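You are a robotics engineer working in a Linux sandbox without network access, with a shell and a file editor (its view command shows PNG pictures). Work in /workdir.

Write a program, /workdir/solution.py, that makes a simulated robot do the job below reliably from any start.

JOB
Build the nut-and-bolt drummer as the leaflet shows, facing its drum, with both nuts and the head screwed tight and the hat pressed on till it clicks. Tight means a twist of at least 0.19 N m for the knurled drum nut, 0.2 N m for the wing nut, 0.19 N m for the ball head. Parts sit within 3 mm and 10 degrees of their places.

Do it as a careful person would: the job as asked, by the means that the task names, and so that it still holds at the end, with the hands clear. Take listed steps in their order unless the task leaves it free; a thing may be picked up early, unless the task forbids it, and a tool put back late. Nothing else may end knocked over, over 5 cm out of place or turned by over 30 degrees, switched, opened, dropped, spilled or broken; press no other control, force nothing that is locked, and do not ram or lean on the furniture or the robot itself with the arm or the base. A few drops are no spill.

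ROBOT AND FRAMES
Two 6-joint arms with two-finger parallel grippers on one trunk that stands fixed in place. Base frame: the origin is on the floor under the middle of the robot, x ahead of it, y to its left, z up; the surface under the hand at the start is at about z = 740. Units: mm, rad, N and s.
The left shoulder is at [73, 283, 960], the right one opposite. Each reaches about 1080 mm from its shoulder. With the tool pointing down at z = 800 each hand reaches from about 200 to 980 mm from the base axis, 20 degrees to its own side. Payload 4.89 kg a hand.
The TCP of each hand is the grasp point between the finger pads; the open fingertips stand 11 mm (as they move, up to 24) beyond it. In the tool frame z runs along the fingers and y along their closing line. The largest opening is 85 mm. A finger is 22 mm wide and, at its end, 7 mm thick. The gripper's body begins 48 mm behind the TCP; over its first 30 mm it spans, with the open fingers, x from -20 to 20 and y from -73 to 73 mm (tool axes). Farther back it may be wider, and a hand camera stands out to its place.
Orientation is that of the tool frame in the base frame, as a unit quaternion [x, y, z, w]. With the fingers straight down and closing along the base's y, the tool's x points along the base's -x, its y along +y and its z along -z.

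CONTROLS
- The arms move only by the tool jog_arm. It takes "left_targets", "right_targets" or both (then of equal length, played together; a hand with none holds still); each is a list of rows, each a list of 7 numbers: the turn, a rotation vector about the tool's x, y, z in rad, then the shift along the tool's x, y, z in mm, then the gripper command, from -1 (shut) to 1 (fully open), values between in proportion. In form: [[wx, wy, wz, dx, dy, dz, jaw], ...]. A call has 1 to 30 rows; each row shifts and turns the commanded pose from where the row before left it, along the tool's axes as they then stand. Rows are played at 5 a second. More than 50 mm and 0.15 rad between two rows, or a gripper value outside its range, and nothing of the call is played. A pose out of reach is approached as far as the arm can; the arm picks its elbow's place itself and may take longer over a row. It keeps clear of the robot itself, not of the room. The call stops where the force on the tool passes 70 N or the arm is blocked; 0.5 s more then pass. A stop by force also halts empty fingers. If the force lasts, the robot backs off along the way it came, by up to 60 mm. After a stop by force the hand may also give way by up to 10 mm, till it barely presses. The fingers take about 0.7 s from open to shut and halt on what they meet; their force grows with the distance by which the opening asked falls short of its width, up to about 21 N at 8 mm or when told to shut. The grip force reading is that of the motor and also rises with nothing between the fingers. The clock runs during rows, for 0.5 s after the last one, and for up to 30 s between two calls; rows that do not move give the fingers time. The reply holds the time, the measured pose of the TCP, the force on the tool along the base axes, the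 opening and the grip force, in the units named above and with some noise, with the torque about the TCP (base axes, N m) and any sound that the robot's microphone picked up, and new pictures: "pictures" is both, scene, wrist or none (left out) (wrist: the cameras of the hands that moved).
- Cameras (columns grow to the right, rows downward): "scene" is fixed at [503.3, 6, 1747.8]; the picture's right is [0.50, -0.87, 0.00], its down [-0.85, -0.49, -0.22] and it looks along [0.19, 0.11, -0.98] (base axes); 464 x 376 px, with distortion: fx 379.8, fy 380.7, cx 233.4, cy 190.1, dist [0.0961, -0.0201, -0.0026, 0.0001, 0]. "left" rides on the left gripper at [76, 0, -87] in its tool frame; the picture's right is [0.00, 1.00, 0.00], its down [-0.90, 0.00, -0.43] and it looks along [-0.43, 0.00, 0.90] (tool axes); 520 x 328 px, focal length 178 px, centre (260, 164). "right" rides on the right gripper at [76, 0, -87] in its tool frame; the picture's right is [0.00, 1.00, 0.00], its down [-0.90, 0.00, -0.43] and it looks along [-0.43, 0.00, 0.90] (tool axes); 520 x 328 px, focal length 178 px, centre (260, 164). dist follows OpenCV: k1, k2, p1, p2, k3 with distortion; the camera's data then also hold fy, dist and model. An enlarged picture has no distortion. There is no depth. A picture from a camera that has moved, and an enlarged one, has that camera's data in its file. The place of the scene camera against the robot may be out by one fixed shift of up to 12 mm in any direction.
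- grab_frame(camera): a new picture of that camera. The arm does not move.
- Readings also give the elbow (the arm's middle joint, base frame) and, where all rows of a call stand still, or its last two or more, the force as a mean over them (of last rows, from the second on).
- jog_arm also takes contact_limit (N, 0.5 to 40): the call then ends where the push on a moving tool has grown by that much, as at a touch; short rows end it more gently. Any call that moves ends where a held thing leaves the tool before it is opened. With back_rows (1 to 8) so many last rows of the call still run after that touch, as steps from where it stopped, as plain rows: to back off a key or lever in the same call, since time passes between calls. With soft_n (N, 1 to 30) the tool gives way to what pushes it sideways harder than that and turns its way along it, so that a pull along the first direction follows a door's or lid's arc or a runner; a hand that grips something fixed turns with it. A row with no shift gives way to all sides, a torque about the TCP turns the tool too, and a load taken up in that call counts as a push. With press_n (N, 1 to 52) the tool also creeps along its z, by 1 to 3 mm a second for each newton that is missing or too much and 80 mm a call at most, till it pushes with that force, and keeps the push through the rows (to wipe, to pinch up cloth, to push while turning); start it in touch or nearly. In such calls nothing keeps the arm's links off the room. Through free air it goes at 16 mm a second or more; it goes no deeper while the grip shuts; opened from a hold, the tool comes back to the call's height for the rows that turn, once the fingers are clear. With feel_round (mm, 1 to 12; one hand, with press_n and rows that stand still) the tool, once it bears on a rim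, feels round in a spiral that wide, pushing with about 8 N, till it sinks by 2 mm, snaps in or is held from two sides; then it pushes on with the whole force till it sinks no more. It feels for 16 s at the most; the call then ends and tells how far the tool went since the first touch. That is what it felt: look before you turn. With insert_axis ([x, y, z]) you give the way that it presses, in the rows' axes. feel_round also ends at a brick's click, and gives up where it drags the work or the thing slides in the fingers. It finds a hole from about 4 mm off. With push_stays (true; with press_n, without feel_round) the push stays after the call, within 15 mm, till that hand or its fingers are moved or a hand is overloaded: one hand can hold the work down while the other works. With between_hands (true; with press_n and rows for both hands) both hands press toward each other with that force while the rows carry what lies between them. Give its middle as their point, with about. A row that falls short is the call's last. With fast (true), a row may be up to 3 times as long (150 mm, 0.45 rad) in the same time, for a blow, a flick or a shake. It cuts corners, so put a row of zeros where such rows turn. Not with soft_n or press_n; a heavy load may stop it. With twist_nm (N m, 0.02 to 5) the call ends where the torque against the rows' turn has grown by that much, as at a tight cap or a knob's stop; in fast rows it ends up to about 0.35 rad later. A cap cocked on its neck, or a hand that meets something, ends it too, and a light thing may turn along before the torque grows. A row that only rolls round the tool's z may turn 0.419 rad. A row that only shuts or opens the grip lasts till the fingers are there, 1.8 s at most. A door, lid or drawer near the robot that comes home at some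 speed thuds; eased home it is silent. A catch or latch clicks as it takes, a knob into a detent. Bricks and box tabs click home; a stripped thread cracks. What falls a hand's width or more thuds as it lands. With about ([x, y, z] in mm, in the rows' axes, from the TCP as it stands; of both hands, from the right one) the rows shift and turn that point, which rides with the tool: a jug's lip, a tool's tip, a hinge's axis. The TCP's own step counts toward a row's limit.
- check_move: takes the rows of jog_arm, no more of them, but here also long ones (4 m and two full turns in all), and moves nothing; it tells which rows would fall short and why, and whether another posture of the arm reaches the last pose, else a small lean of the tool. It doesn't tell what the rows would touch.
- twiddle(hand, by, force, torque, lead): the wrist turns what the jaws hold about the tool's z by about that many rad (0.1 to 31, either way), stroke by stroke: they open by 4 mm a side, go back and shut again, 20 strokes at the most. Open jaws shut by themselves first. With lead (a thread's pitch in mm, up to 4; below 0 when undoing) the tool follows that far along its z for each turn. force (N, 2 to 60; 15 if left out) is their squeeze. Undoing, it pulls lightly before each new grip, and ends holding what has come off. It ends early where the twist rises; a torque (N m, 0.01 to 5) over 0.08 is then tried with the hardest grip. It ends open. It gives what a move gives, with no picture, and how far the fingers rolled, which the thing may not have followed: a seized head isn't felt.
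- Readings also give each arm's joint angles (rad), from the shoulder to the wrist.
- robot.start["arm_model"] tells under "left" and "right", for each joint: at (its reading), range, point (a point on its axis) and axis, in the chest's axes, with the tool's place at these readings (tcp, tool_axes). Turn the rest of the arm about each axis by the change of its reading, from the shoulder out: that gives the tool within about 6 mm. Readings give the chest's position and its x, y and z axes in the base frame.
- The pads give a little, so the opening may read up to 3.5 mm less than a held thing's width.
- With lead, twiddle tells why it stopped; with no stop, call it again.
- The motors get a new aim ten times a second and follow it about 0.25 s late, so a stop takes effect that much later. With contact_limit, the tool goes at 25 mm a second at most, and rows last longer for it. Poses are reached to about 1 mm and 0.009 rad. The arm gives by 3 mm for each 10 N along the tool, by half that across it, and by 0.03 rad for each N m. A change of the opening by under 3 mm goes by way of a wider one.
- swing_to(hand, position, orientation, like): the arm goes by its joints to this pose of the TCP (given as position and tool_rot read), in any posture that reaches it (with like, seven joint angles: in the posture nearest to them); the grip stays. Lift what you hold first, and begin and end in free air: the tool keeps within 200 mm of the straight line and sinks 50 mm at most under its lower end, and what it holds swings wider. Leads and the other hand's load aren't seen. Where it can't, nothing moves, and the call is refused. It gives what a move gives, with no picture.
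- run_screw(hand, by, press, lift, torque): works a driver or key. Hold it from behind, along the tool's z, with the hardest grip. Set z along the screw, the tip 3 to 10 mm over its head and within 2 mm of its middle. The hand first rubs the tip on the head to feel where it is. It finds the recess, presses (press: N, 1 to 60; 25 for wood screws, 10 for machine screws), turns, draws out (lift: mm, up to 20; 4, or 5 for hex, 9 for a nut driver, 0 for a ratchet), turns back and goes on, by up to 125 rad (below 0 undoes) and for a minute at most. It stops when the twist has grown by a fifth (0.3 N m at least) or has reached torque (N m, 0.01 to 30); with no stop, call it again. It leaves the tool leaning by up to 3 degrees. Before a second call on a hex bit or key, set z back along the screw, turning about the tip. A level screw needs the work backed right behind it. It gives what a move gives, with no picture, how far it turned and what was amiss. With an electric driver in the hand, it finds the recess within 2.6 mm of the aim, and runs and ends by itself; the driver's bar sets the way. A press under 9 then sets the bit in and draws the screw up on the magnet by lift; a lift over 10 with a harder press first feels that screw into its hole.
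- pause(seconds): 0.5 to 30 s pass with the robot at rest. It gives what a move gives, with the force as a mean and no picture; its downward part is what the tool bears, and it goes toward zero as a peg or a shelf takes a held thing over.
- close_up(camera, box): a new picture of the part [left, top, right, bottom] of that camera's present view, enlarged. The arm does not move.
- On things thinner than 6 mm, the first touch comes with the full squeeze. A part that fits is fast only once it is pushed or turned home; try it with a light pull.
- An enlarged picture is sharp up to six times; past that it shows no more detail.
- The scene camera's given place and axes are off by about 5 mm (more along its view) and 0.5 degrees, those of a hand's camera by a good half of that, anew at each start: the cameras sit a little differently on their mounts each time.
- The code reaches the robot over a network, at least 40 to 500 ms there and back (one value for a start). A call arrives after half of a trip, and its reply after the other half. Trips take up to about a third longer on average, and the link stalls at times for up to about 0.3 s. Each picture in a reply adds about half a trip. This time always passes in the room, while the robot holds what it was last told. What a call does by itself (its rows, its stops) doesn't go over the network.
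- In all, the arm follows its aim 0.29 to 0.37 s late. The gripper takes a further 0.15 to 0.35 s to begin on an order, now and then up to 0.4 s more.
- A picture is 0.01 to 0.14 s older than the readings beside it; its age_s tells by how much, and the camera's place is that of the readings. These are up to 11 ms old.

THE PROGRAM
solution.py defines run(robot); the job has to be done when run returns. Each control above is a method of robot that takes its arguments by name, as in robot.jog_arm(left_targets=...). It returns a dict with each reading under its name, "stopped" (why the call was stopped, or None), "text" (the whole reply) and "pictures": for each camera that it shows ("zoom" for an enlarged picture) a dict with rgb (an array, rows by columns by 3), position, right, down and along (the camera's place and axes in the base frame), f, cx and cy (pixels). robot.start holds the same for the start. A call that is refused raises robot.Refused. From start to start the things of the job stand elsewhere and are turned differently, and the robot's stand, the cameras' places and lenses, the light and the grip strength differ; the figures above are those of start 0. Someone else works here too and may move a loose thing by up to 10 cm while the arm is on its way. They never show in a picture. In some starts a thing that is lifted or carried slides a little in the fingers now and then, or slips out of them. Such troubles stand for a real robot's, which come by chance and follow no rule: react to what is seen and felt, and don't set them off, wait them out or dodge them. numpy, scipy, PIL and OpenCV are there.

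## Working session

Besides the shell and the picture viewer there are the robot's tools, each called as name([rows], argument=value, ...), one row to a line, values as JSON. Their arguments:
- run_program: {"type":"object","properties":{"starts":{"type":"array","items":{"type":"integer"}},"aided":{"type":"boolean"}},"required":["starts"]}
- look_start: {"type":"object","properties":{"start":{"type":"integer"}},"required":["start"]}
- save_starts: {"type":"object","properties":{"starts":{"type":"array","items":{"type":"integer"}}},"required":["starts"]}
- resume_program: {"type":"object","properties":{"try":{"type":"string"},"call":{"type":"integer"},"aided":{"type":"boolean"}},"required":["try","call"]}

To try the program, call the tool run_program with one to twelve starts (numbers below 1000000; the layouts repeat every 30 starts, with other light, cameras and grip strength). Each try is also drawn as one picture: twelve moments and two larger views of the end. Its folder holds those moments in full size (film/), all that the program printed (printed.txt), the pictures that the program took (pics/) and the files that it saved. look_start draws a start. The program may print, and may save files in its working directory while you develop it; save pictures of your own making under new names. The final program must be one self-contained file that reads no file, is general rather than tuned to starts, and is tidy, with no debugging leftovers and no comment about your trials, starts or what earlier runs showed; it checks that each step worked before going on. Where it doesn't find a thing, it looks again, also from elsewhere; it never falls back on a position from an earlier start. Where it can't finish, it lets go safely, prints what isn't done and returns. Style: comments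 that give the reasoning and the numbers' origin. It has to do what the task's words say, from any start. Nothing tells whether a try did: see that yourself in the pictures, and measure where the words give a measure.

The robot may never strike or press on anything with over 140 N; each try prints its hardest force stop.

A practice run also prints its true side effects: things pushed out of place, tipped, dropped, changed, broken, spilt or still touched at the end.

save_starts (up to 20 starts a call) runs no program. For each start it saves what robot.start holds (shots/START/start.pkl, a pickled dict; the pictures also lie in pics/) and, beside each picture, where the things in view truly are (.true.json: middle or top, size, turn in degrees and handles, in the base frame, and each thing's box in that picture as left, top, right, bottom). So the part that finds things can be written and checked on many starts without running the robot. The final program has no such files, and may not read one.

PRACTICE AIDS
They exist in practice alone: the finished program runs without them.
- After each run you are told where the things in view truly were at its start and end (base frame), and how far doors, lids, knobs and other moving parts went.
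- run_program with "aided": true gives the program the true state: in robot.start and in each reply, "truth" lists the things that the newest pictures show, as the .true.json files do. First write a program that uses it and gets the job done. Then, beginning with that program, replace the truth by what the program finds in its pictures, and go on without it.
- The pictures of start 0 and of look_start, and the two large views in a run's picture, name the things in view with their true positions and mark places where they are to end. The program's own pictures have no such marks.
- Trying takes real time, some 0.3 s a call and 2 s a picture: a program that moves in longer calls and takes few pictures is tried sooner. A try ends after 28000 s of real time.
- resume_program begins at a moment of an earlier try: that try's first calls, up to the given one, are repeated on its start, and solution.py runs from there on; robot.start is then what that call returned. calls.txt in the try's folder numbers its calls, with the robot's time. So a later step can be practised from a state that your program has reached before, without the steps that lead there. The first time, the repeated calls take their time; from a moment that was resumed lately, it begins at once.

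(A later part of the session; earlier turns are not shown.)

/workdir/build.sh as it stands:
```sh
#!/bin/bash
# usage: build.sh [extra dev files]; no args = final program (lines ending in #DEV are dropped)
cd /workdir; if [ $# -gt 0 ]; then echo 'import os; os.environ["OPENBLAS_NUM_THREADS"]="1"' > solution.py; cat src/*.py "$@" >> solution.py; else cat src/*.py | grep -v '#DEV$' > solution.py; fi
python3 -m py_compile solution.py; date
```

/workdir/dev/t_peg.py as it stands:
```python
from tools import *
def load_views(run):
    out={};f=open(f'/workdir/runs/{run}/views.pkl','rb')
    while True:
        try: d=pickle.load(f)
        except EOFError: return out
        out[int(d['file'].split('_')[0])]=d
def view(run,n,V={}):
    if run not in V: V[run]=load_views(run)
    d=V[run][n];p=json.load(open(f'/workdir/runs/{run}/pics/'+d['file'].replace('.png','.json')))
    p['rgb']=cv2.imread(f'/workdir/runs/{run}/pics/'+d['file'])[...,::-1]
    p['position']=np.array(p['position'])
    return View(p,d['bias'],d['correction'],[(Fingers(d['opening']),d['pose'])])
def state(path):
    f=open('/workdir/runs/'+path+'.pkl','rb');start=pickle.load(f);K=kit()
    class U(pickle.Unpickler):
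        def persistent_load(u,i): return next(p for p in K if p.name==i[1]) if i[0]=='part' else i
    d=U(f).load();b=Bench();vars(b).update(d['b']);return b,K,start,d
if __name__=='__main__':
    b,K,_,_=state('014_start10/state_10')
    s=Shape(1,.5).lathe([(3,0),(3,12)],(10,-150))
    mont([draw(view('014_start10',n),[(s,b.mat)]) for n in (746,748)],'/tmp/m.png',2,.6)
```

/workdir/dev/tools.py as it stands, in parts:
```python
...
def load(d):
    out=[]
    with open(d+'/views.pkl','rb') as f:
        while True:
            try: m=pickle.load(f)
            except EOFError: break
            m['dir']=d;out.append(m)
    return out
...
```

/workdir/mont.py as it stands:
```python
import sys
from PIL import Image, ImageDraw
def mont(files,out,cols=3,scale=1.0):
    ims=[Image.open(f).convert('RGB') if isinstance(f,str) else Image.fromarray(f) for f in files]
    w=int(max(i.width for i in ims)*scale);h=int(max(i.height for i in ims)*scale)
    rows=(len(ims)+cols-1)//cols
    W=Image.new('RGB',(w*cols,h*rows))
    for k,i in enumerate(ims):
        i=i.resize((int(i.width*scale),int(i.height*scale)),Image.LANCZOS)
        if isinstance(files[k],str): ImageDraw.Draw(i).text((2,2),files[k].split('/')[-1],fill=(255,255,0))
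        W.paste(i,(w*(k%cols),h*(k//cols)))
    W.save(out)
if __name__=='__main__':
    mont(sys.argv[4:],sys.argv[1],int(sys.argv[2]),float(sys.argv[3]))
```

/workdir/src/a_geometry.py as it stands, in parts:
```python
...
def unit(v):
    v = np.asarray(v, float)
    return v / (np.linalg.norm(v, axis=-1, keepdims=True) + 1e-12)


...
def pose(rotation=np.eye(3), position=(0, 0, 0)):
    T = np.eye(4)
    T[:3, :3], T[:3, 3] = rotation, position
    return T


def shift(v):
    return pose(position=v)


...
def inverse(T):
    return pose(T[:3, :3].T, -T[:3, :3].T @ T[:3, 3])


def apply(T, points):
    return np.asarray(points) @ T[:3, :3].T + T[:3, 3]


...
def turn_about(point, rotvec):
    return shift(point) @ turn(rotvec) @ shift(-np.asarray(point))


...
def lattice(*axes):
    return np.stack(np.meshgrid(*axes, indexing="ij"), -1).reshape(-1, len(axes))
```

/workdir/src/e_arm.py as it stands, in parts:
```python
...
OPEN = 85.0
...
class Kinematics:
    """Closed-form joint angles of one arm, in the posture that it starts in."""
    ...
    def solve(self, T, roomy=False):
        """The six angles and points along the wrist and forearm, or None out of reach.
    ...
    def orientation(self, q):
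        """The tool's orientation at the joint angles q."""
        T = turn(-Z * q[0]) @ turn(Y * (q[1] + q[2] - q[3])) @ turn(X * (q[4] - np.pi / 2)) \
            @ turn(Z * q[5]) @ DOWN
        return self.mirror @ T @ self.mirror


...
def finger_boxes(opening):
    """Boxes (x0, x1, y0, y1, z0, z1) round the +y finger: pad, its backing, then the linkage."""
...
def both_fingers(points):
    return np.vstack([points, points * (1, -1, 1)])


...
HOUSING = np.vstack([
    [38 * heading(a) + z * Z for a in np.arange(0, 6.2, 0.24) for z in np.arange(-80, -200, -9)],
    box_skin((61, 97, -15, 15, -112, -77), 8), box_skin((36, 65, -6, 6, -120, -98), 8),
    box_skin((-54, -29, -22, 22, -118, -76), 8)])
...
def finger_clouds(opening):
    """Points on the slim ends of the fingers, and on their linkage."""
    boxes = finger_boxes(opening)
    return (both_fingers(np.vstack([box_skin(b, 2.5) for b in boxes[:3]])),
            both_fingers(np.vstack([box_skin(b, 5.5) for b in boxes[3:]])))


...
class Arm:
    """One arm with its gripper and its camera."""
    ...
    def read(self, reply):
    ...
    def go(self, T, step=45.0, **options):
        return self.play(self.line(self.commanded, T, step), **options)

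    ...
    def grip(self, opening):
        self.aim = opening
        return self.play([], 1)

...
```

```bash
cd /workdir; ls runs/033_start21 runs/033_start21/film; tail -42 runs/033_start21/calls.txt | cut -c1-220
```

```text
runs/033_start21:
calls.txt
film
film.png
pics
printed.txt
solution.py

runs/033_start21/film:
00_0s.png
01_39s.png
02_63s.png
03_100s.png
04_169s.png
05_233s.png
06_322s.png
07_401s.png
08_556s.png
09_765s.png
10_851s.png
11_981s.png
595 914.1 s close_up
596 916.5 s jog_arm
597 916.7 s close_up
598 916.9 s close_up
599 917.2 s close_up
600 922.1 s jog_arm
601 922.2 s close_up
602 925.7 s jog_arm
603 925.9 s close_up
604 928.5 s jog_arm
605 928.7 s close_up
606 931.7 s jog_arm
607 935.9 s jog_arm
608 936.0 s close_up
609 938.5 s jog_arm
610 940.0 s jog_arm
611 942.4 s jog_arm
612 948.5 s jog_arm
613 948.6 s close_up
614 951.1 s jog_arm
615 951.3 s close_up
616 951.7 s close_up
617 951.9 s close_up
618 953.3 s jog_arm
619 954.5 s jog_arm
620 955.7 s jog_arm
621 956.9 s jog_arm
622 958.1 s jog_arm
623 959.3 s jog_arm
624 961.3 s jog_arm
625 961.5 s close_up
626 961.9 s close_up
627 962.4 s close_up
628 962.6 s close_up
629 964.0 s jog_arm
630 966.0 s jog_arm
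631 966.1 s close_up
632 972.3 s jog_arm
633 974.4 s jog_arm
634 976.0 s jog_arm
635 977.3 s jog_arm
636 980.1 s jog_arm
```

View /workdir/runs/033_start21/film.png

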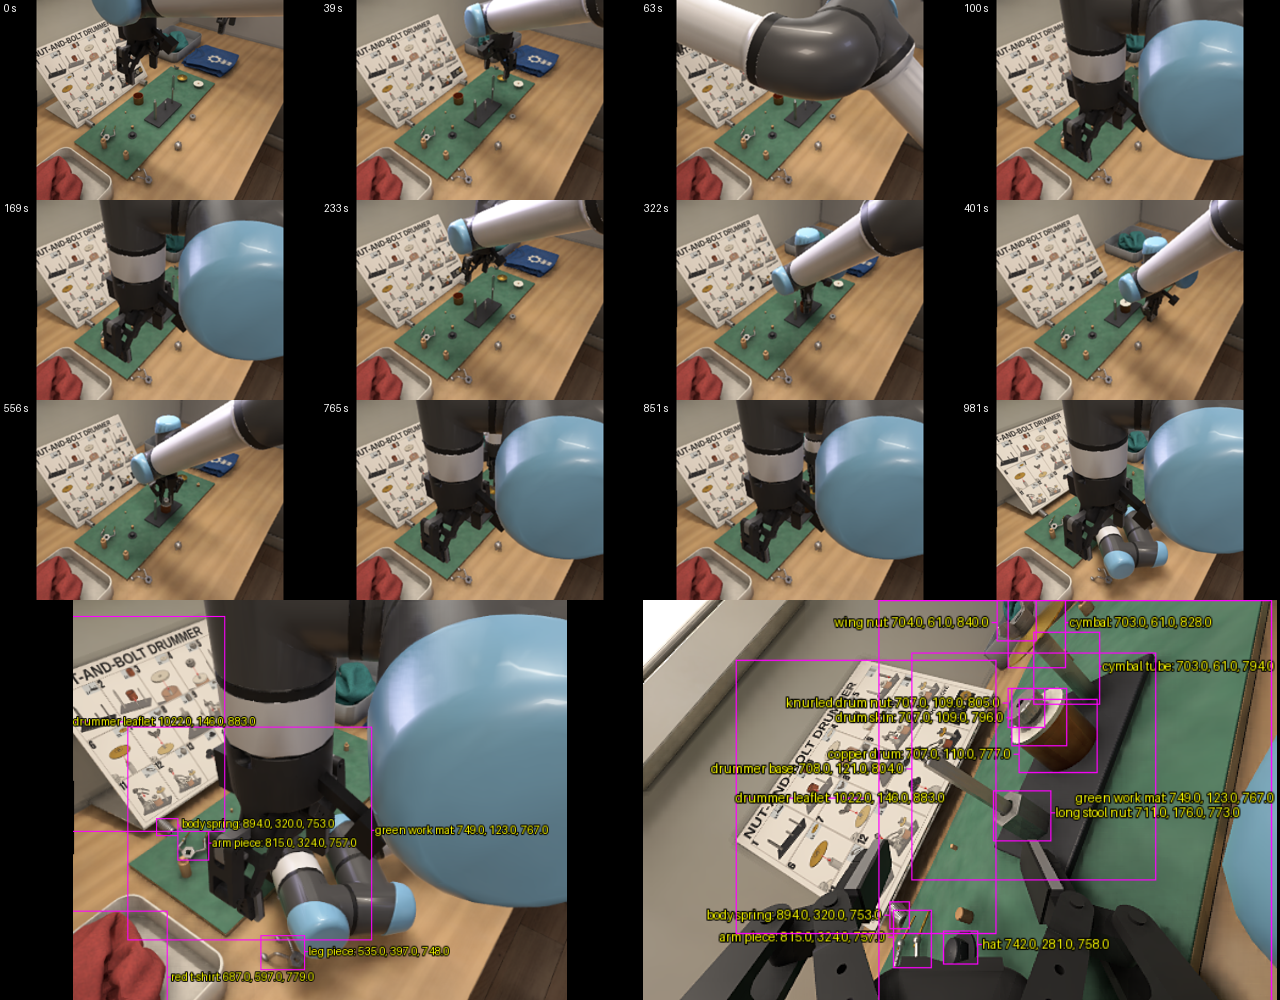

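```bash
cd /workdir/dev; cat > t_21.py <<'EOF'
from t_peg import *
b,K,start,d=state('032_start62/state_0')
kin=Kinematics(start['arm_model']['right'],start['chest position']);print(np.array(start['arm_model']['right']['range']).T, kin.offset,kin.link,kin.tool)
F=sorted(glob.glob('/workdir/runs/033_start21/pics/*.json'),key=lambda f:int(os.path.basename(f).split('_')[0]))
last=None
for f in F[-26:]:
    p=json.load(open(f));C=pose(np.column_stack([p[k] for k in('right','down','along')]),p['position']);T=C@inverse(Arm.CAMERA)
    if last is None or abs(T-last).max()>2:
        s=kin.solve(T);print(os.path.basename(f),T[:3,3],'z',T[:3,2],'x',T[:3,0],s and s[0])
    last=T
EOF
python t_21.py; cd ..; cat > solution.py <<'EOF'
def run(robot):
    print(robot.start["text"])
EOF
```

```text
[[-2.97 -1.66  0.    0.03 -1.15 -2.97 -3.05]
 [ 2.97  1.95  0.    2.86  4.76  2.97  3.05]] 134.04092000000003 99.98013999999995 242.0169273496699
614_zoom.json [643.72  67.38 856.12] z [ 0.  0. -1.] x [-0.65 -0.76 -0.  ] [ 0.52  0.76  1.25  2.02  1.57 -0.35]
644_zoom.json [602.12  35.36 925.82] z [ 0.44  0.35 -0.83] x [-0.71 -0.42 -0.56] [ 0.47  0.46  1.87  2.92  1.46 -0.06]
648_zoom.json [594.54 178.42 880.25] z [ 0.23 -0.21 -0.95] x [-0.88 -0.47 -0.11] [0.77 0.87 1.03 1.92 1.89 0.29]
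652_zoom.json [860.29 -44.81 846.9 ] z [ 0.1   0.14 -0.99] x [-0.87 -0.47 -0.16] [ 0.26  1.02  0.84  2.    1.47 -0.24]
654_zoom.json [857.02  64.96 860.34] z [ 0.3  -0.1  -0.95] x [-0.59  0.76 -0.26] [0.46 1.17 0.56 1.95 1.79 1.32]
656_zoom.json [831.47 -46.45 867.32] z [ 0.05  0.1  -0.99] x [-0.01  0.99  0.1 ] [0.27 0.95 0.89 1.92 1.48 1.84]
659_zoom.json [816.25  18.09 788.18] z [ 0.49  0.03 -0.87] x [-0.87 -0.09 -0.49] [0.42 1.   1.22 2.7  1.74 0.28]
665_zoom.json [631.08 189.4  901.7 ] z [ 0.74 -0.45 -0.5 ] x [ 0.42 -0.26  0.87] [ 0.91  1.02  1.04  2.26  2.61 -1.81]
667_zoom.json [631.44 190.29 882.97] z [ 0.75 -0.45 -0.48] x [ 0.42 -0.24  0.87] [ 0.91  1.05  1.04  2.3   2.62 -1.82]
677_zoom.json [632.08 190.43 875.14] z [ 0.75 -0.44 -0.49] x [ 0.42 -0.24  0.87] [ 0.91  1.06  1.05  2.34  2.62 -1.84]
683_zoom.json [631.59 190.25 865.45] z [ 0.76 -0.45 -0.48] x [ 0.42 -0.24  0.88] [ 0.91  1.07  1.05  2.35  2.63 -1.84]
```

resume_program(try="033_start21", call=636)

```text
start 21: the program ran to its end; ended at 981 s after 0 calls; force stops 1, the hardest at 378 N; side effects: pressed on window bench with the arm or base; picture: runs/034_start21/film.png
truly, at the start (base frame, mm): copper drum middle [766.0, 139.0, 769.0], turned -51.0 degrees; drum skin middle [620.0, -105.0, 764.0], turned -90.0 degrees; cymbal tube middle [700.0, -20.0, 786.0], turned -90.0 degrees; cymbal middle [705.0, -105.0, 765.0], turned -90.0 degrees; long stool nut middle [837.0, 20.0, 752.0], turned 95.0 degrees; leg piece middle [535.0, 397.0, 748.0], turned 4.0 degrees; body spring middle [837.0, 338.0, 749.0], turned 88.0 degrees; arm piece middle [742.0, 335.0, 757.0], turned -56.0 degrees; knurled drum nut middle [541.0, 80.0, 747.0], turned 34.0 degrees; wing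 nut middle [776.0, -165.0, 760.0], turned -8.0 degrees; ball head middle [510.0, 236.0, 752.0], turned 119.0 degrees; hat middle [667.0, 292.0, 758.0], turned 104.0 degrees; drummer base middle [645.0, 130.0, 804.0], turned -90.0 degrees; folded blue t-shirt middle [670.0, -328.0, 771.0], turned -89.0 degrees; green work mat middle [690.0, 130.0, 767.0], turned -90.0 degrees; folded blue t-shirt middle [678.0, -323.0, 750.0], turned -91.0 degrees
truly, at the end (base frame, mm): copper drum middle [707.0, 110.0, 777.0], turned -9.0 degrees; drum skin middle [707.0, 109.0, 796.0], turned -139.0 degrees; cymbal tube middle [703.0, 61.0, 794.0], turned -139.0 degrees; cymbal middle [703.0, 61.0, 828.0], turned -94.0 degrees; long stool nut middle [711.0, 176.0, 773.0], turned -167.0 degrees; leg piece middle [535.0, 397.0, 748.0], turned 4.0 degrees; body spring middle [894.0, 320.0, 753.0], turned 94.0 degrees; arm piece middle [815.0, 324.0, 757.0], turned -57.0 degrees; knurled drum nut middle [707.0, 109.0, 805.0], turned 34.0 degrees; wing nut middle [704.0, 61.0, 840.0], turned 69.0 degrees; ball head middle [565.0, 320.0, 752.0], turned -55.0 degrees; hat middle [742.0, 281.0, 758.0], turned 101.0 degrees; drummer base middle [708.0, 121.0, 804.0], turned -94.0 degrees; green work mat middle [749.0, 123.0, 767.0], turned -91.0 degrees; drummer leaflet middle [1022.0, 146.0, 883.0], turned -90.0 degrees; red t-shirt middle [687.0, 597.0, 779.0], its own corners (two of the hem, then the upper outer ends) [[713.0, 536.0, 745.0], [666.0, 587.0, 745.0], [699.0, 704.0, 745.0], [728.0, 621.0, 745.0]], the middle of its top edge [706.0, 612.0, 823.0], 17% lying open
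time: 980.1
left_position: [443.1, 477.5, 1071.7]
left_tool_rot: [0.0, 1.0, 0.002, 0.003]
left_wrist_force: [-1.7, -1.6, 0.0]
left_mean force: [0.19, -0.21, -0.06]
left_wrist_torque: [0.06, -0.1, -0.01]
left_opening: 85.5
left_finger_force: 0.1
left_joint angles: [-0.501, -0.272, 0.0, 1.998, 1.724, 1.571, -0.501]
left_elbow: [-35.9, 359.5, 1368.4]
right_position: [693.4, 223.5, 824.2]
right_tool_rot: [0.505, -0.548, 0.649, -0.153]
right_wrist_force: [48.6, -8.3, -21.8]
right_mean force: [6.43, 3.96, -10.51]
right_wrist_torque: [-0.76, -4.1, 0.14]
right_opening: 51.9
right_finger_force: 0.0
right_joint angles: [0.908, 1.761, 0.0, 0.023, 2.306, 3.007, -1.045]
right_elbow: [310.4, -87.8, 877.8]
right joints allow a turn about the tool's z of: [0.0, 0.0]
the right forearm leant on something, up to 392 N
chest position: [-6.8, -4.1, 959.9]
chest axes: [[1.0, 0.0, 0.008], [-0.0001, 1.0, 0.0045], [-0.008, -0.0045, 1.0]]
hardest press of base, trunk or arm so far: 297 N
stops so far: 1, the hardest at 378 N
stopped in row 1 (right hand): the force on the tool passed its limit at 378 N (the readings are from after the stop); the commanded pose is now the measured one
```

```bash
cd /workdir; cat > solution.py <<'EOF'
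import numpy as np
from scipy.spatial.transform import Rotation
def brief(t): return ' | '.join(l for l in t.split('\n') if not any(k in l for k in ('left_wrist','left_mean','left_tool','left_open','left_fin','chest','left_el','torque','finger_f')))
def run(robot):
    print(brief(robot.start["text"]))
    R=Rotation.from_quat(robot.start['right_tool_rot']).as_matrix()
    print('CHECK',robot.check_move(right_targets=[[0,0,0,*(R.T@[0,0,30]).tolist(),0]]*7))
EOF
```

```text
(no output)
```

resume_program(try="033_start21", call=635)

```text
start 21: the program ran to its end; ended at 978 s after 1 calls; force stops 0; side effects: none; picture: runs/035_start21/film.png
truly, at the start (base frame, mm): copper drum middle [766.0, 139.0, 769.0], turned -51.0 degrees; drum skin middle [620.0, -105.0, 764.0], turned -90.0 degrees; cymbal tube middle [700.0, -20.0, 786.0], turned -90.0 degrees; cymbal middle [705.0, -105.0, 765.0], turned -90.0 degrees; long stool nut middle [837.0, 20.0, 752.0], turned 95.0 degrees; leg piece middle [535.0, 397.0, 748.0], turned 4.0 degrees; body spring middle [837.0, 338.0, 749.0], turned 88.0 degrees; arm piece middle [742.0, 335.0, 757.0], turned -56.0 degrees; knurled drum nut middle [541.0, 80.0, 747.0], turned 34.0 degrees; wing nut middle [776.0, -165.0, 760.0], turned -8.0 degrees; ball head middle [510.0, 236.0, 752.0], turned 119.0 degrees; hat middle [667.0, 292.0, 758.0], turned 104.0 degrees; drummer base middle [645.0, 130.0, 804.0], turned -90.0 degrees; folded blue t-shirt middle [670.0, -328.0, 771.0], turned -89.0 degrees; green work mat middle [690.0, 130.0, 767.0], turned -90.0 degrees; folded blue t-shirt middle [678.0, -323.0, 750.0], turned -91.0 degrees
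truly, at the end (base frame, mm): copper drum middle [644.0, 116.0, 777.0], turned -6.0 degrees; drum skin middle [644.0, 116.0, 796.0], turned -136.0 degrees; cymbal tube middle [642.0, 68.0, 794.0], turned -136.0 degrees; cymbal middle [642.0, 68.0, 828.0], turned -91.0 degrees; long stool nut middle [645.0, 182.0, 773.0], turned 149.0 degrees; leg piece middle [535.0, 397.0, 748.0], turned 4.0 degrees; body spring middle [837.0, 338.0, 749.0], turned 88.0 degrees; arm piece middle [742.0, 335.0, 757.0], turned -56.0 degrees; knurled drum nut middle [644.0, 116.0, 805.0], turned 37.0 degrees; wing nut middle [643.0, 68.0, 840.0], turned 72.0 degrees; ball head middle [510.0, 236.0, 752.0], turned 119.0 degrees; hat middle [667.0, 292.0, 758.0], turned 104.0 degrees; drummer base middle [644.0, 128.0, 804.0], turned -91.0 degrees; green work mat middle [690.0, 130.0, 767.0], turned -90.0 degrees; drummer leaflet middle [954.0, 171.0, 873.0], turned -90.0 degrees; red t-shirt middle [687.0, 597.0, 779.0], its own corners (two of the hem, then the upper outer ends) [[713.0, 536.0, 745.0], [666.0, 587.0, 745.0], [699.0, 704.0, 745.0], [728.0, 621.0, 745.0]], the middle of its top edge [706.0, 612.0, 823.0], 17% lying open
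time: 977.3 | left_position: [450.6, 481.2, 1067.1] | left_joint angles: [-0.499, -0.274, 0.0, 1.998, 1.723, 1.573, -0.501] | right_position: [614.9, 200.5, 809.7] | right_tool_rot: [0.831, -0.223, 0.491, 0.136] | right_wrist_force: [0.7, -0.5, 0.7] | right_opening: 37.4 | right_joint angles: [0.934, 1.152, 0.0, 1.035, 2.374, 2.632, -1.792] | right_elbow: [287.3, -103.1, 1132.1] | right joints allow a turn about the tool's z of: [4.712, -1.222]
CHECK {'stopped': None, 'text': 'every row is in reach', 'every row is in reach': '', 'pictures': {}}
```

resume_program(try="033_start21", call=634)

```text
start 21: the program ran to its end; ended at 976 s after 1 calls; force stops 0; side effects: none; picture: runs/036_start21/film.png
truly, at the start (base frame, mm): copper drum middle [766.0, 139.0, 769.0], turned -51.0 degrees; drum skin middle [620.0, -105.0, 764.0], turned -90.0 degrees; cymbal tube middle [700.0, -20.0, 786.0], turned -90.0 degrees; cymbal middle [705.0, -105.0, 765.0], turned -90.0 degrees; long stool nut middle [837.0, 20.0, 752.0], turned 95.0 degrees; leg piece middle [535.0, 397.0, 748.0], turned 4.0 degrees; body spring middle [837.0, 338.0, 749.0], turned 88.0 degrees; arm piece middle [742.0, 335.0, 757.0], turned -56.0 degrees; knurled drum nut middle [541.0, 80.0, 747.0], turned 34.0 degrees; wing nut middle [776.0, -165.0, 760.0], turned -8.0 degrees; ball head middle [510.0, 236.0, 752.0], turned 119.0 degrees; hat middle [667.0, 292.0, 758.0], turned 104.0 degrees; drummer base middle [645.0, 130.0, 804.0], turned -90.0 degrees; folded blue t-shirt middle [670.0, -328.0, 771.0], turned -89.0 degrees; green work mat middle [690.0, 130.0, 767.0], turned -90.0 degrees; folded blue t-shirt middle [678.0, -323.0, 750.0], turned -91.0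 degrees
truly, at the end (base frame, mm): copper drum middle [644.0, 116.0, 777.0], turned -6.0 degrees; drum skin middle [644.0, 116.0, 796.0], turned -136.0 degrees; cymbal tube middle [642.0, 68.0, 794.0], turned -136.0 degrees; cymbal middle [642.0, 68.0, 828.0], turned -91.0 degrees; long stool nut middle [645.0, 182.0, 773.0], turned 149.0 degrees; leg piece middle [535.0, 397.0, 748.0], turned 4.0 degrees; body spring middle [837.0, 338.0, 749.0], turned 88.0 degrees; arm piece middle [742.0, 335.0, 757.0], turned -56.0 degrees; knurled drum nut middle [644.0, 116.0, 805.0], turned 37.0 degrees; wing nut middle [643.0, 68.0, 840.0], turned 72.0 degrees; ball head middle [510.0, 236.0, 752.0], turned 119.0 degrees; hat middle [667.0, 292.0, 758.0], turned 104.0 degrees; drummer base middle [644.0, 128.0, 804.0], turned -91.0 degrees; green work mat middle [690.0, 130.0, 767.0], turned -90.0 degrees; drummer leaflet middle [954.0, 171.0, 873.0], turned -90.0 degrees; red t-shirt middle [687.0, 597.0, 779.0], its own corners (two of the hem, then the upper outer ends) [[713.0, 536.0, 745.0], [666.0, 587.0, 745.0], [699.0, 704.0, 745.0], [728.0, 621.0, 745.0]], the middle of its top edge [706.0, 612.0, 823.0], 17% lying open
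time: 976.0 | left_position: [450.6, 481.2, 1067.1] | left_joint angles: [-0.499, -0.274, 0.0, 1.998, 1.723, 1.573, -0.501] | right_position: [614.8, 200.5, 794.9] | right_tool_rot: [0.831, -0.223, 0.491, 0.136] | right_wrist_force: [0.7, -0.5, 0.7] | right_opening: 37.4 | right_joint angles: [0.934, 1.175, 0.0, 1.028, 2.391, 2.632, -1.792] | right_elbow: [289.3, -99.1, 1123.1] | right joints allow a turn about the tool's z of: [4.712, -1.222]
CHECK {'stopped': None, 'text': 'every row is in reach', 'every row is in reach': '', 'pictures': {}}
```

```bash
cd /workdir; cat > solution.py <<'EOF'
import numpy as np
def brief(r): return [r.get(k) for k in ('time','right_position','right_opening','right_wrist_force','right_joint angles','stopped')]
def run(robot):
    robot.grab_frame(camera='right');robot.grab_frame(camera='left')
    print('pause',brief(robot.pause(seconds=1)))
    for o in (38,44,50,56,62,85):
        r=robot.jog_arm(right_targets=[[0,0,0,0,0,0,o/85*2-1]]);print(o,brief(r))
        if r['stopped']: break
EOF
```

```text
(no output)
```

resume_program(try="033_start21", call=635)

```text
start 21: the program ran to its end; ended at 990 s after 9 calls; force stops 1, the hardest at 534 N; side effects: dr mat is still touched; pressed on window bench with the arm or base; picture: runs/037_start21/film.png
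truly, at the start (base frame, mm): copper drum middle [766.0, 139.0, 769.0], turned -51.0 degrees; drum skin middle [620.0, -105.0, 764.0], turned -90.0 degrees; cymbal tube middle [700.0, -20.0, 786.0], turned -90.0 degrees; cymbal middle [705.0, -105.0, 765.0], turned -90.0 degrees; long stool nut middle [837.0, 20.0, 752.0], turned 95.0 degrees; leg piece middle [535.0, 397.0, 748.0], turned 4.0 degrees; body spring middle [837.0, 338.0, 749.0], turned 88.0 degrees; arm piece middle [742.0, 335.0, 757.0], turned -56.0 degrees; knurled drum nut middle [541.0, 80.0, 747.0], turned 34.0 degrees; wing nut middle [776.0, -165.0, 760.0], turned -8.0 degrees; ball head middle [510.0, 236.0, 752.0], turned 119.0 degrees; hat middle [667.0, 292.0, 758.0], turned 104.0 degrees; drummer base middle [645.0, 130.0, 804.0], turned -90.0 degrees; folded blue t-shirt middle [670.0, -328.0, 771.0], turned -89.0 degrees; green work mat middle [690.0, 130.0, 767.0], turned -90.0 degrees; folded blue t-shirt middle [678.0, -323.0, 750.0], turned -91.0 degrees
truly, at the end (base frame, mm): copper drum middle [729.0, 146.0, 777.0], turned -2.0 degrees; drum skin middle [729.0, 146.0, 796.0], turned -132.0 degrees; cymbal tube middle [732.0, 98.0, 794.0], turned -132.0 degrees; cymbal middle [732.0, 98.0, 828.0], turned -87.0 degrees; long stool nut middle [727.0, 213.0, 773.0], turned 149.0 degrees; leg piece middle [535.0, 397.0, 748.0], turned 4.0 degrees; body spring middle [887.0, 354.0, 749.0], turned 86.0 degrees; arm piece middle [793.0, 347.0, 757.0], turned -53.0 degrees; knurled drum nut middle [730.0, 146.0, 805.0], turned 41.0 degrees; wing nut middle [732.0, 98.0, 840.0], turned 76.0 degrees; drummer base middle [729.0, 157.0, 804.0], turned -87.0 degrees; green work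 mat middle [748.0, 142.0, 767.0], turned -89.0 degrees; drummer leaflet middle [989.0, 162.0, 873.0], turned -94.0 degrees; red t-shirt middle [687.0, 597.0, 779.0], its own corners (two of the hem, then the upper outer ends) [[713.0, 536.0, 745.0], [666.0, 587.0, 745.0], [699.0, 704.0, 745.0], [728.0, 621.0, 745.0]], the middle of its top edge [706.0, 612.0, 823.0], 17% lying open; white basket middle [675.0, 615.0, 770.0], turned -90.0 degrees
pause [979.4, [614.8, 200.5, 809.6], 37.4, [0.8, 0.2, 0.4], [0.934, 1.152, 0.0, 1.035, 2.374, 2.632, -1.792], None]
38 [981.1, [614.8, 200.5, 809.5], 37.7, [0.0, 0.0, 0.1], [0.934, 1.152, 0.0, 1.035, 2.374, 2.632, -1.792], None]
44 [982.5, [614.8, 200.5, 809.5], 44.3, [0.0, -0.1, 0.4], [0.934, 1.152, 0.0, 1.035, 2.374, 2.632, -1.792], None]
50 [983.9, [614.8, 200.5, 809.5], 50.1, [0.6, -0.8, -0.1], [0.934, 1.152, 0.0, 1.035, 2.374, 2.632, -1.792], None]
56 [985.3, [614.8, 200.5, 809.5], 56.2, [0.7, 0.2, -0.5], [0.934, 1.152, 0.0, 1.035, 2.374, 2.632, -1.792], None]
62 [986.7, [614.8, 200.5, 809.5], 61.8, [-0.5, -0.8, -0.5], [0.934, 1.152, 0.0, 1.035, 2.374, 2.632, -1.792], None]
85 [989.0, [693.1, 209.2, 828.3], 53.4, [158.8, 106.3, -8.0], [0.897, 1.646, 0.0, 0.272, 2.48, 2.997, -1.222], 'stopped in row 1 (right hand): the force on the tool passed its limit at 534 N (the readings are from after the stop); the commanded pose is now the measured one']
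```

```bash
cd /workdir
ls runs/037_start21/pics runs/037_start21/film; python - <<'EOF'
import cv2,glob,sys
sys.path.insert(0,'/workdir')
from mont import mont
F=sorted(glob.glob('/workdir/runs/037_start21/pics/*.png'))[-2:]
mont([cv2.imread(f) for f in F],'/tmp/m.png',2,1.2)
EOF
```

```text
runs/037_start21/film:
00_976s.png
01_976s.png
02_976s.png
03_976s.png
04_976s.png
05_976s.png
06_990s.png
07_990s.png
08_990s.png
09_990s.png
10_990s.png
11_990s.png

runs/037_start21/pics:
690_right.json
690_right.png
691_left.json
691_left.png
```

View /tmp/m.png

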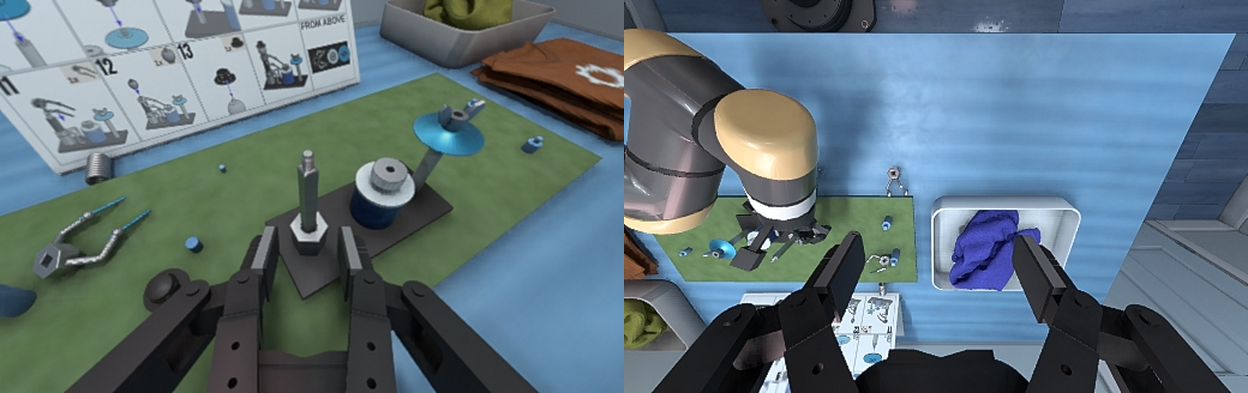

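```bash
cd /workdir/dev; cat > t_self.py <<'EOF'
from t_peg import *
b,K,start,d=state('032_start62/state_0')
KIN={s:Kinematics(start['arm_model'][s],start['chest position']) for s in('left','right')}
def seg(P,a,b):
    t=np.clip((P-a)@(b-a)/((b-a)@(b-a)),0,1);return np.linalg.norm(P-a-t[:,None]*(b-a),axis=1).min()
def clear(side,T,o):
    s=KIN[side].solve(T)
    if s is None: return None
    q,sp=s;F=apply(T,np.vstack(finger_clouds(int(np.clip(round(o),0,85))))[::3]);H=apply(T,HOUSING)
    far=sp[5]+2*(sp[8]-sp[5])
    return np.r_[seg(F,sp[3],sp[5]),seg(F,sp[5],far),seg(H,sp[3],sp[5]),seg(H,sp[5],far),q[3:],o]
if __name__=='__main__':
    T=pose(Rotation.from_quat([0.831,-0.223,0.491,0.136]).as_matrix(),[614.9,200.5,809.7])
    for o in(37,62,85): print(clear('right',T,o))
    R=[];N=[]
    for f in sorted(glob.glob('/workdir/runs/0[23]*/rows.pkl')):
        F=open(f,'rb');last=None
        while True:
            try: n,side,k,p,r,st,ex=pickle.load(F)
            except EOFError: break
            T=pose(Rotation.from_quat(r).as_matrix(),p)
            if T[2,2]<-.95: continue
            rows=k.get(side+'_targets')
            c=clear(side,T,(rows[-1][6]+1)*42.5 if rows else 85)
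            if c is not None: R.append(c);N.append(f[14:25]+' %d %s'%(n,ex[:60]))
    R=np.array(R);print(len(R),R.min(0),R.max(0))
    for j in range(4):
        seen=set()
        for i in np.argsort(R[:,j]):
            if N[i][:11] not in seen: seen.add(N[i][:11]);print(j,R[i],N[i])
            if len(seen)==3: break
EOF
python t_self.py; cd ..; cat src/a_geometry.py src/e_arm.py | grep -v '#DEV$' > solution.py; cat >> solution.py <<'EOF'
import pickle
def run(robot):
    st=pickle.load(open('/workdir/runs/032_start62/state_0.pkl','rb'));now=robot.start
    class R: start=st;jog_arm=staticmethod(robot.jog_arm);Refused=robot.Refused
    a=Arm(R,'right');a.read(now);a.commanded=a.pose;a.aim=38
    print('check open',robot.check_move(right_targets=[[0,0,0,0,0,0,1]]*2)['text'])
    a.go(shift(100*Z)@a.pose);a.go(shift(250*Z)@turn_about([73,-283,0],-0.8*Z)@a.pose)
    q0=a.kinematics.solve(a.pose)[0];P=a.pose[:3,3];print(q0.round(2),P)
    for q5 in (2.2,2.3,2.4,2.5,2.56,2.63):
        for q6 in (-1.8,-1.3):
            a.grip(38);q=q0.copy();q[3]=q[1]+q[2]+.19;q[4:]=q5,q6
            T=shift(P)@a.kinematics.orientation(q);a.go(T);e=np.linalg.norm((a.pose-T)[:3,3]);p=a.pose
            r=robot.jog_arm(right_targets=[[0,0,0,0,0,0,1]]*3);a.read(r);m=np.linalg.norm((a.pose-p)[:3,3])
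            print(q5,q6,'short %.1f moved %.1f'%(e,m),r['right_joint angles'][3:],r['stopped'])
            if m>10: print(r['text'].split('chest axes')[-1]);return
EOF
```

```text
[61.55 61.55 64.85 81.59  2.37  2.63 -1.79 37.  ]
[61.55 61.55 64.85 81.59  2.37  2.63 -1.79 62.  ]
[56.66 56.66 64.85 81.59  2.37  2.63 -1.79 85.  ]
2957 [65.06 65.06 40.44 40.44  0.72  0.57 -2.87  0.  ] [167.45 266.94  77.14 179.45   4.02   2.59   2.9   85.  ]
0 [65.06 65.06 65.03 84.49  2.77  2.59 -1.91 37.1 ] 032_start64 975 
0 [72.7  72.7  65.6  87.61  3.25  2.54 -2.14 36.23] 025_start8/ 513 
0 [73.31 73.31 65.67 88.01  2.86  2.53 -2.14 37.09] 027_start41 904 
1 [65.06 65.06 65.03 84.49  2.77  2.59 -1.91 37.1 ] 032_start64 975 
1 [72.7  72.7  65.6  87.61  3.25  2.54 -2.14 36.23] 025_start8/ 513 
1 [73.31 73.31 65.67 88.01  2.86  2.53 -2.14 37.09] 027_start41 904 
2 [114.07 116.01  40.44  40.44   1.97   2.47  -0.87  36.36] 030_start37 582 
2 [113.9  113.9   54.53  54.96   1.61   2.41  -0.33  85.  ] 027_start40 25 
2 [96.84 98.8  57.04 57.04  1.84  2.5  -1.21 85.  ] 020_start4/ 443 
3 [114.07 116.01  40.44  40.44   1.97   2.47  -0.87  36.36] 030_start37 582 
3 [113.9  113.9   54.53  54.96   1.61   2.41  -0.33  85.  ] 027_start40 25 
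3 [96.84 98.8  57.04 57.04  1.84  2.5  -1.21 85.  ] 020_start4/ 443 
```

resume_program(try="033_start21", call=635)

```text
start 21: the program crashed; ended at 979 s after 2 calls; force stops 0; side effects: none; picture: runs/038_start21/film.png
truly, at the start (base frame, mm): copper drum middle [766.0, 139.0, 769.0], turned -51.0 degrees; drum skin middle [620.0, -105.0, 764.0], turned -90.0 degrees; cymbal tube middle [700.0, -20.0, 786.0], turned -90.0 degrees; cymbal middle [705.0, -105.0, 765.0], turned -90.0 degrees; long stool nut middle [837.0, 20.0, 752.0], turned 95.0 degrees; leg piece middle [535.0, 397.0, 748.0], turned 4.0 degrees; body spring middle [837.0, 338.0, 749.0], turned 88.0 degrees; arm piece middle [742.0, 335.0, 757.0], turned -56.0 degrees; knurled drum nut middle [541.0, 80.0, 747.0], turned 34.0 degrees; wing nut middle [776.0, -165.0, 760.0], turned -8.0 degrees; ball head middle [510.0, 236.0, 752.0], turned 119.0 degrees; hat middle [667.0, 292.0, 758.0], turned 104.0 degrees; drummer base middle [645.0, 130.0, 804.0], turned -90.0 degrees; folded blue t-shirt middle [670.0, -328.0, 771.0], turned -89.0 degrees; green work mat middle [690.0, 130.0, 767.0], turned -90.0 degrees; folded blue t-shirt middle [678.0, -323.0, 750.0], turned -91.0 degrees
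truly, at the end (base frame, mm): copper drum middle [644.0, 116.0, 777.0], turned -6.0 degrees; drum skin middle [644.0, 116.0, 796.0], turned -136.0 degrees; cymbal tube middle [642.0, 68.0, 794.0], turned -136.0 degrees; cymbal middle [642.0, 68.0, 828.0], turned -91.0 degrees; long stool nut middle [645.0, 182.0, 773.0], turned 149.0 degrees; leg piece middle [535.0, 397.0, 748.0], turned 4.0 degrees; body spring middle [837.0, 338.0, 749.0], turned 88.0 degrees; arm piece middle [742.0, 335.0, 757.0], turned -56.0 degrees; knurled drum nut middle [644.0, 116.0, 805.0], turned 37.0 degrees; wing nut middle [643.0, 68.0, 840.0], turned 72.0 degrees; ball head middle [510.0, 236.0, 752.0], turned 119.0 degrees; hat middle [667.0, 292.0, 758.0], turned 104.0 degrees; drummer base middle [644.0, 128.0, 804.0], turned -91.0 degrees; green work mat middle [690.0, 130.0, 767.0], turned -90.0 degrees; drummer leaflet middle [954.0, 171.0, 873.0], turned -90.0 degrees; red t-shirt middle [687.0, 597.0, 779.0], its own corners (two of the hem, then the upper outer ends) [[713.0, 536.0, 745.0], [666.0, 587.0, 745.0], [699.0, 704.0, 745.0], [728.0, 621.0, 745.0]], the middle of its top edge [706.0, 612.0, 823.0], 17% lying open
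check open every row is in reach
Traceback (most recent call last):
  File "solution.py", line 491, in run
    a.go(shift(100*Z)@a.pose);a.go(shift(250*Z)@turn_about([73,-283,0],-0.8*Z)@a.pose)
    ~~~~^^^^^^^^^^^^^^^^^^^^^
  File "solution.py", line 370, in go
    return self.play(self.line(self.commanded, T, step), **options)
           ~~~~~~~~~^^^^^^^^^^^^^^^^^^^^^^^^^^^^^^^^^^^^^^^^^^^^^^^
  File "solution.py", line 333, in play
    self.reckon(path)
    ~~~~~~~~~~~^^^^^^
  File "solution.py", line 348, in reckon
    self.commanded = moved(T, T[:3, 3], share * np.r_[rotvec_of(self.pose @ inverse(T)), (self.pose - T)[:3, 3]])
                     ^^^^^
NameError: name 'moved' is not defined
```

```bash
cd /workdir; cat >> solution.py <<'EOF'
def moved(T, centre, twist):
    return shift(twist[3:]) @ turn_about(centre, twist[:3]) @ T
EOF
```

```text
(no output)
```

resume_program(try="033_start21", call=635)

```text
start 21: the program ran to its end; ended at 1046 s after 36 calls; force stops 1, the hardest at 359 N; side effects: none; picture: runs/039_start21/film.png
truly, at the start (base frame, mm): copper drum middle [766.0, 139.0, 769.0], turned -51.0 degrees; drum skin middle [620.0, -105.0, 764.0], turned -90.0 degrees; cymbal tube middle [700.0, -20.0, 786.0], turned -90.0 degrees; cymbal middle [705.0, -105.0, 765.0], turned -90.0 degrees; long stool nut middle [837.0, 20.0, 752.0], turned 95.0 degrees; leg piece middle [535.0, 397.0, 748.0], turned 4.0 degrees; body spring middle [837.0, 338.0, 749.0], turned 88.0 degrees; arm piece middle [742.0, 335.0, 757.0], turned -56.0 degrees; knurled drum nut middle [541.0, 80.0, 747.0], turned 34.0 degrees; wing nut middle [776.0, -165.0, 760.0], turned -8.0 degrees; ball head middle [510.0, 236.0, 752.0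], turned 119.0 degrees; hat middle [667.0, 292.0, 758.0], turned 104.0 degrees; drummer base middle [645.0, 130.0, 804.0], turned -90.0 degrees; folded blue t-shirt middle [670.0, -328.0, 771.0], turned -89.0 degrees; green work mat middle [690.0, 130.0, 767.0], turned -90.0 degrees; folded blue t-shirt middle [678.0, -323.0, 750.0], turned -91.0 degrees
truly, at the end (base frame, mm): copper drum middle [644.0, 116.0, 777.0], turned -6.0 degrees; drum skin middle [644.0, 116.0, 796.0], turned -136.0 degrees; cymbal tube middle [642.0, 68.0, 794.0], turned -136.0 degrees; cymbal middle [642.0, 68.0, 828.0], turned -91.0 degrees; long stool nut middle [645.0, 182.0, 773.0], turned 149.0 degrees; leg piece middle [535.0, 397.0, 748.0], turned 4.0 degrees; body spring middle [837.0, 338.0, 749.0], turned 88.0 degrees; arm piece middle [742.0, 335.0, 757.0], turned -56.0 degrees; wing nut middle [643.0, 68.0, 840.0], turned 72.0 degrees; ball head middle [510.0, 236.0, 752.0], turned 119.0 degrees; teal t-shirt middle [908.0, -337.0, 779.0], its own corners (two of the hem, then the upper outer ends) [[882.0, -276.0, 745.0], [929.0, -327.0, 745.0], [896.0, -444.0, 745.0], [867.0, -361.0, 745.0]], the middle of its top edge [889.0, -352.0, 823.0], 17% lying open; folded blue t-shirt middle [670.0, -328.0, 771.0], turned -89.0 degrees; grey basket middle [920.0, -355.0, 770.0], turned -90.0 degrees; folded blue t-shirt middle [678.0, -323.0, 750.0], turned -91.0 degrees; red t-shirt middle [687.0, 597.0, 779.0], its own corners (two of the hem, then the upper outer ends) [[713.0, 536.0, 745.0], [666.0, 587.0, 745.0], [699.0, 704.0, 745.0], [728.0, 621.0, 745.0]], the middle of its top edge [706.0, 612.0, 823.0], 17% lying open; white basket middle [675.0, 615.0, 770.0], turned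 -90.0 degrees
check open every row is in reach
[ 0.22  0.6   1.07  1.7   2.64 -1.61] [ 793.  -337.1 1159.5]
2.2 -1.8 short 1.8 moved 0.2 [1.108, 1.854, 2.183, -1.915] None
2.2 -1.3 short 1.3 moved 0.1 [1.107, 1.854, 2.176, -1.417] None
2.3 -1.8 short 0.7 moved 0.1 [1.129, 1.88, 2.288, -1.894] None
2.3 -1.3 short 1.1 moved 0.2 [1.126, 1.876, 2.281, -1.395] None
2.4 -1.8 short 0.5 moved 0.0 [1.145, 1.902, 2.393, -1.868] None
2.4 -1.3 short 1.1 moved 0.1 [1.14, 1.895, 2.389, -1.368] None
2.5 -1.8 short 0.8 moved 0.0 [1.152, 1.908, 2.494, -1.84] None
2.5 -1.3 short 0.9 moved 0.1 [1.155, 1.911, 2.491, -1.344] None
2.56 -1.8 short 0.8 moved 0.1 [1.168, 1.929, 2.559, -1.829] None
2.56 -1.3 short 0.5 moved 0.1 [1.161, 1.913, 2.555, -1.325] None
2.63 -1.8 short 0.5 moved 223.8 [1.347, 2.361, 2.941, -1.485] stopped in row 3 (right hand): the force on the tool passed its limit at 359 N (the readings are from after the stop); the commanded pose is now the measured one
: [[1.0, 0.0003, 0.0041], [-0.0003, 1.0, -0.0012], [-0.0041, 0.0012, 1.0]]
stops so far: 1, the hardest at 359 N
stopped in row 3 (right hand): the force on the tool passed its limit at 359 N (the readings are from after the stop); the commanded pose is now the measured one
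```

```bash
cd /workdir; ./build.sh; cd dev; cat > t_self2.py <<'EOF'
from t_self import *
FR=both_fingers(np.vstack([lattice(*np.reshape(bx,(3,2))) for o in(0,OPEN) for bx in finger_boxes(o)]));CAM=lattice((61,97),(-15,15),(-112,-77))
k=KIN['left']
def cl(q,P,ext):
    T=shift([700,283,900])@k.orientation(np.array([0.,0.8,1.2,*q]));s=k.solve(T)
    if s is None: return None
    sp=s[1];a=unit(sp[5]-sp[3]);return s[0][3:],min(seg(apply(T,P),sp[3],sp[5]+ext*a),seg(apply(T,P),sp[5],sp[5]+2*(sp[8]-sp[5])))
for q5 in (2.0,2.2,2.3,2.4,2.5,2.6,2.7,2.8):
    r=[(cl((2.2,q5,q6),FR,40),cl((2.2,q5,q6),CAM,40)) for q6 in np.arange(-2.8,.1,.4)]
    if all(a for a,_ in r): print('q5 %.2f'%r[0][0][0][1],*['%3.0f/%3.0f'%(a[1],c[1]) for a,c in r])
R=[]
for f in sorted(glob.glob('/workdir/runs/0[23]*/rows.pkl')):
    F=open(f,'rb');last={}
    while True:
        try: n,side,kk,p,r,st,ex=pickle.load(F)
        except EOFError: break
        T=pose(Rotation.from_quat(r).as_matrix(),p);last[side]=T;o=last.get('left' if side=='right' else 'right')
        s=KIN[side].solve(T)
        if o is None or s is None: continue
        a=o[:3,3];R.append((round(seg(apply(T,np.vstack([FR,CAM])),a,a+242*Z)),round(seg(s[1],a,a+242*Z)),f[14:25],n,side,p,ex[:70]))
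print(*sorted(R)[:5],*sorted(R,key=lambda r:r[1])[:4],sep='\n')
EOF
python t_self2.py; cd ..; grep -h -i -E "short|clear of|leant|blocked" runs/03[012]_*/calls.log | cut -c1-330 | head -6
```

```text
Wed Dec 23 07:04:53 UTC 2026
q5 2.03 118/175 118/155 120/132 131/103 144/ 91 152/ 92 138/101 122/118
q5 2.23  96/159  96/136 103/108 119/ 78 136/ 68 137/ 70 113/ 88  98/111
q5 2.32  86/150  85/127  94/ 97 113/ 66 130/ 58 126/ 60 101/ 82  86/107
q5 2.41  77/142  75/118  87/ 87 108/ 55 123/ 48 116/ 52  90/ 77  75/102
q5 2.50  69/133  66/109  81/ 78 103/ 45 115/ 40 105/ 46  79/ 74  65/ 99
q5 2.58  59/125  59/100  77/ 68 101/ 35 108/ 31  95/ 42  68/ 74  56/ 98
q5 2.65  50/115  54/ 90  77/ 57 101/ 26 103/ 23  84/ 44  58/ 77  49/ 99
q5 2.71  43/105  55/ 80  80/ 42  98/ 18  98/ 20  72/ 51  48/ 80  46/103
(117, 187, '020_start3/', 677, 'left', [480.6, -284.8, 1032.1], 'stops so far: 1, the hardest at 91 N')
(122, 192, '020_start3/', 678, 'left', [481.6, -279.5, 1027.0], 'stops so far: 1, the hardest at 91 N')
(141, 153, '032_start64', 650, 'right', [614.4, 334.3, 880.9], '')
(143, 120, '030_start43', 694, 'right', [497.3, 329.1, 856.1], '')
(144, 151, '025_start12', 681, 'right', [579.6, 366.6, 844.4], '')
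(143, 120, '030_start43', 694, 'right', [497.3, 329.1, 856.1], '')
(145, 120, '030_start46', 710, 'right', [503.7, 328.3, 848.8], '')
(150, 121, '030_start46', 704, 'right', [501.1, 326.1, 848.4], '')
(150, 121, '030_start46', 705, 'right', [501.1, 326.0, 848.4], '')
```

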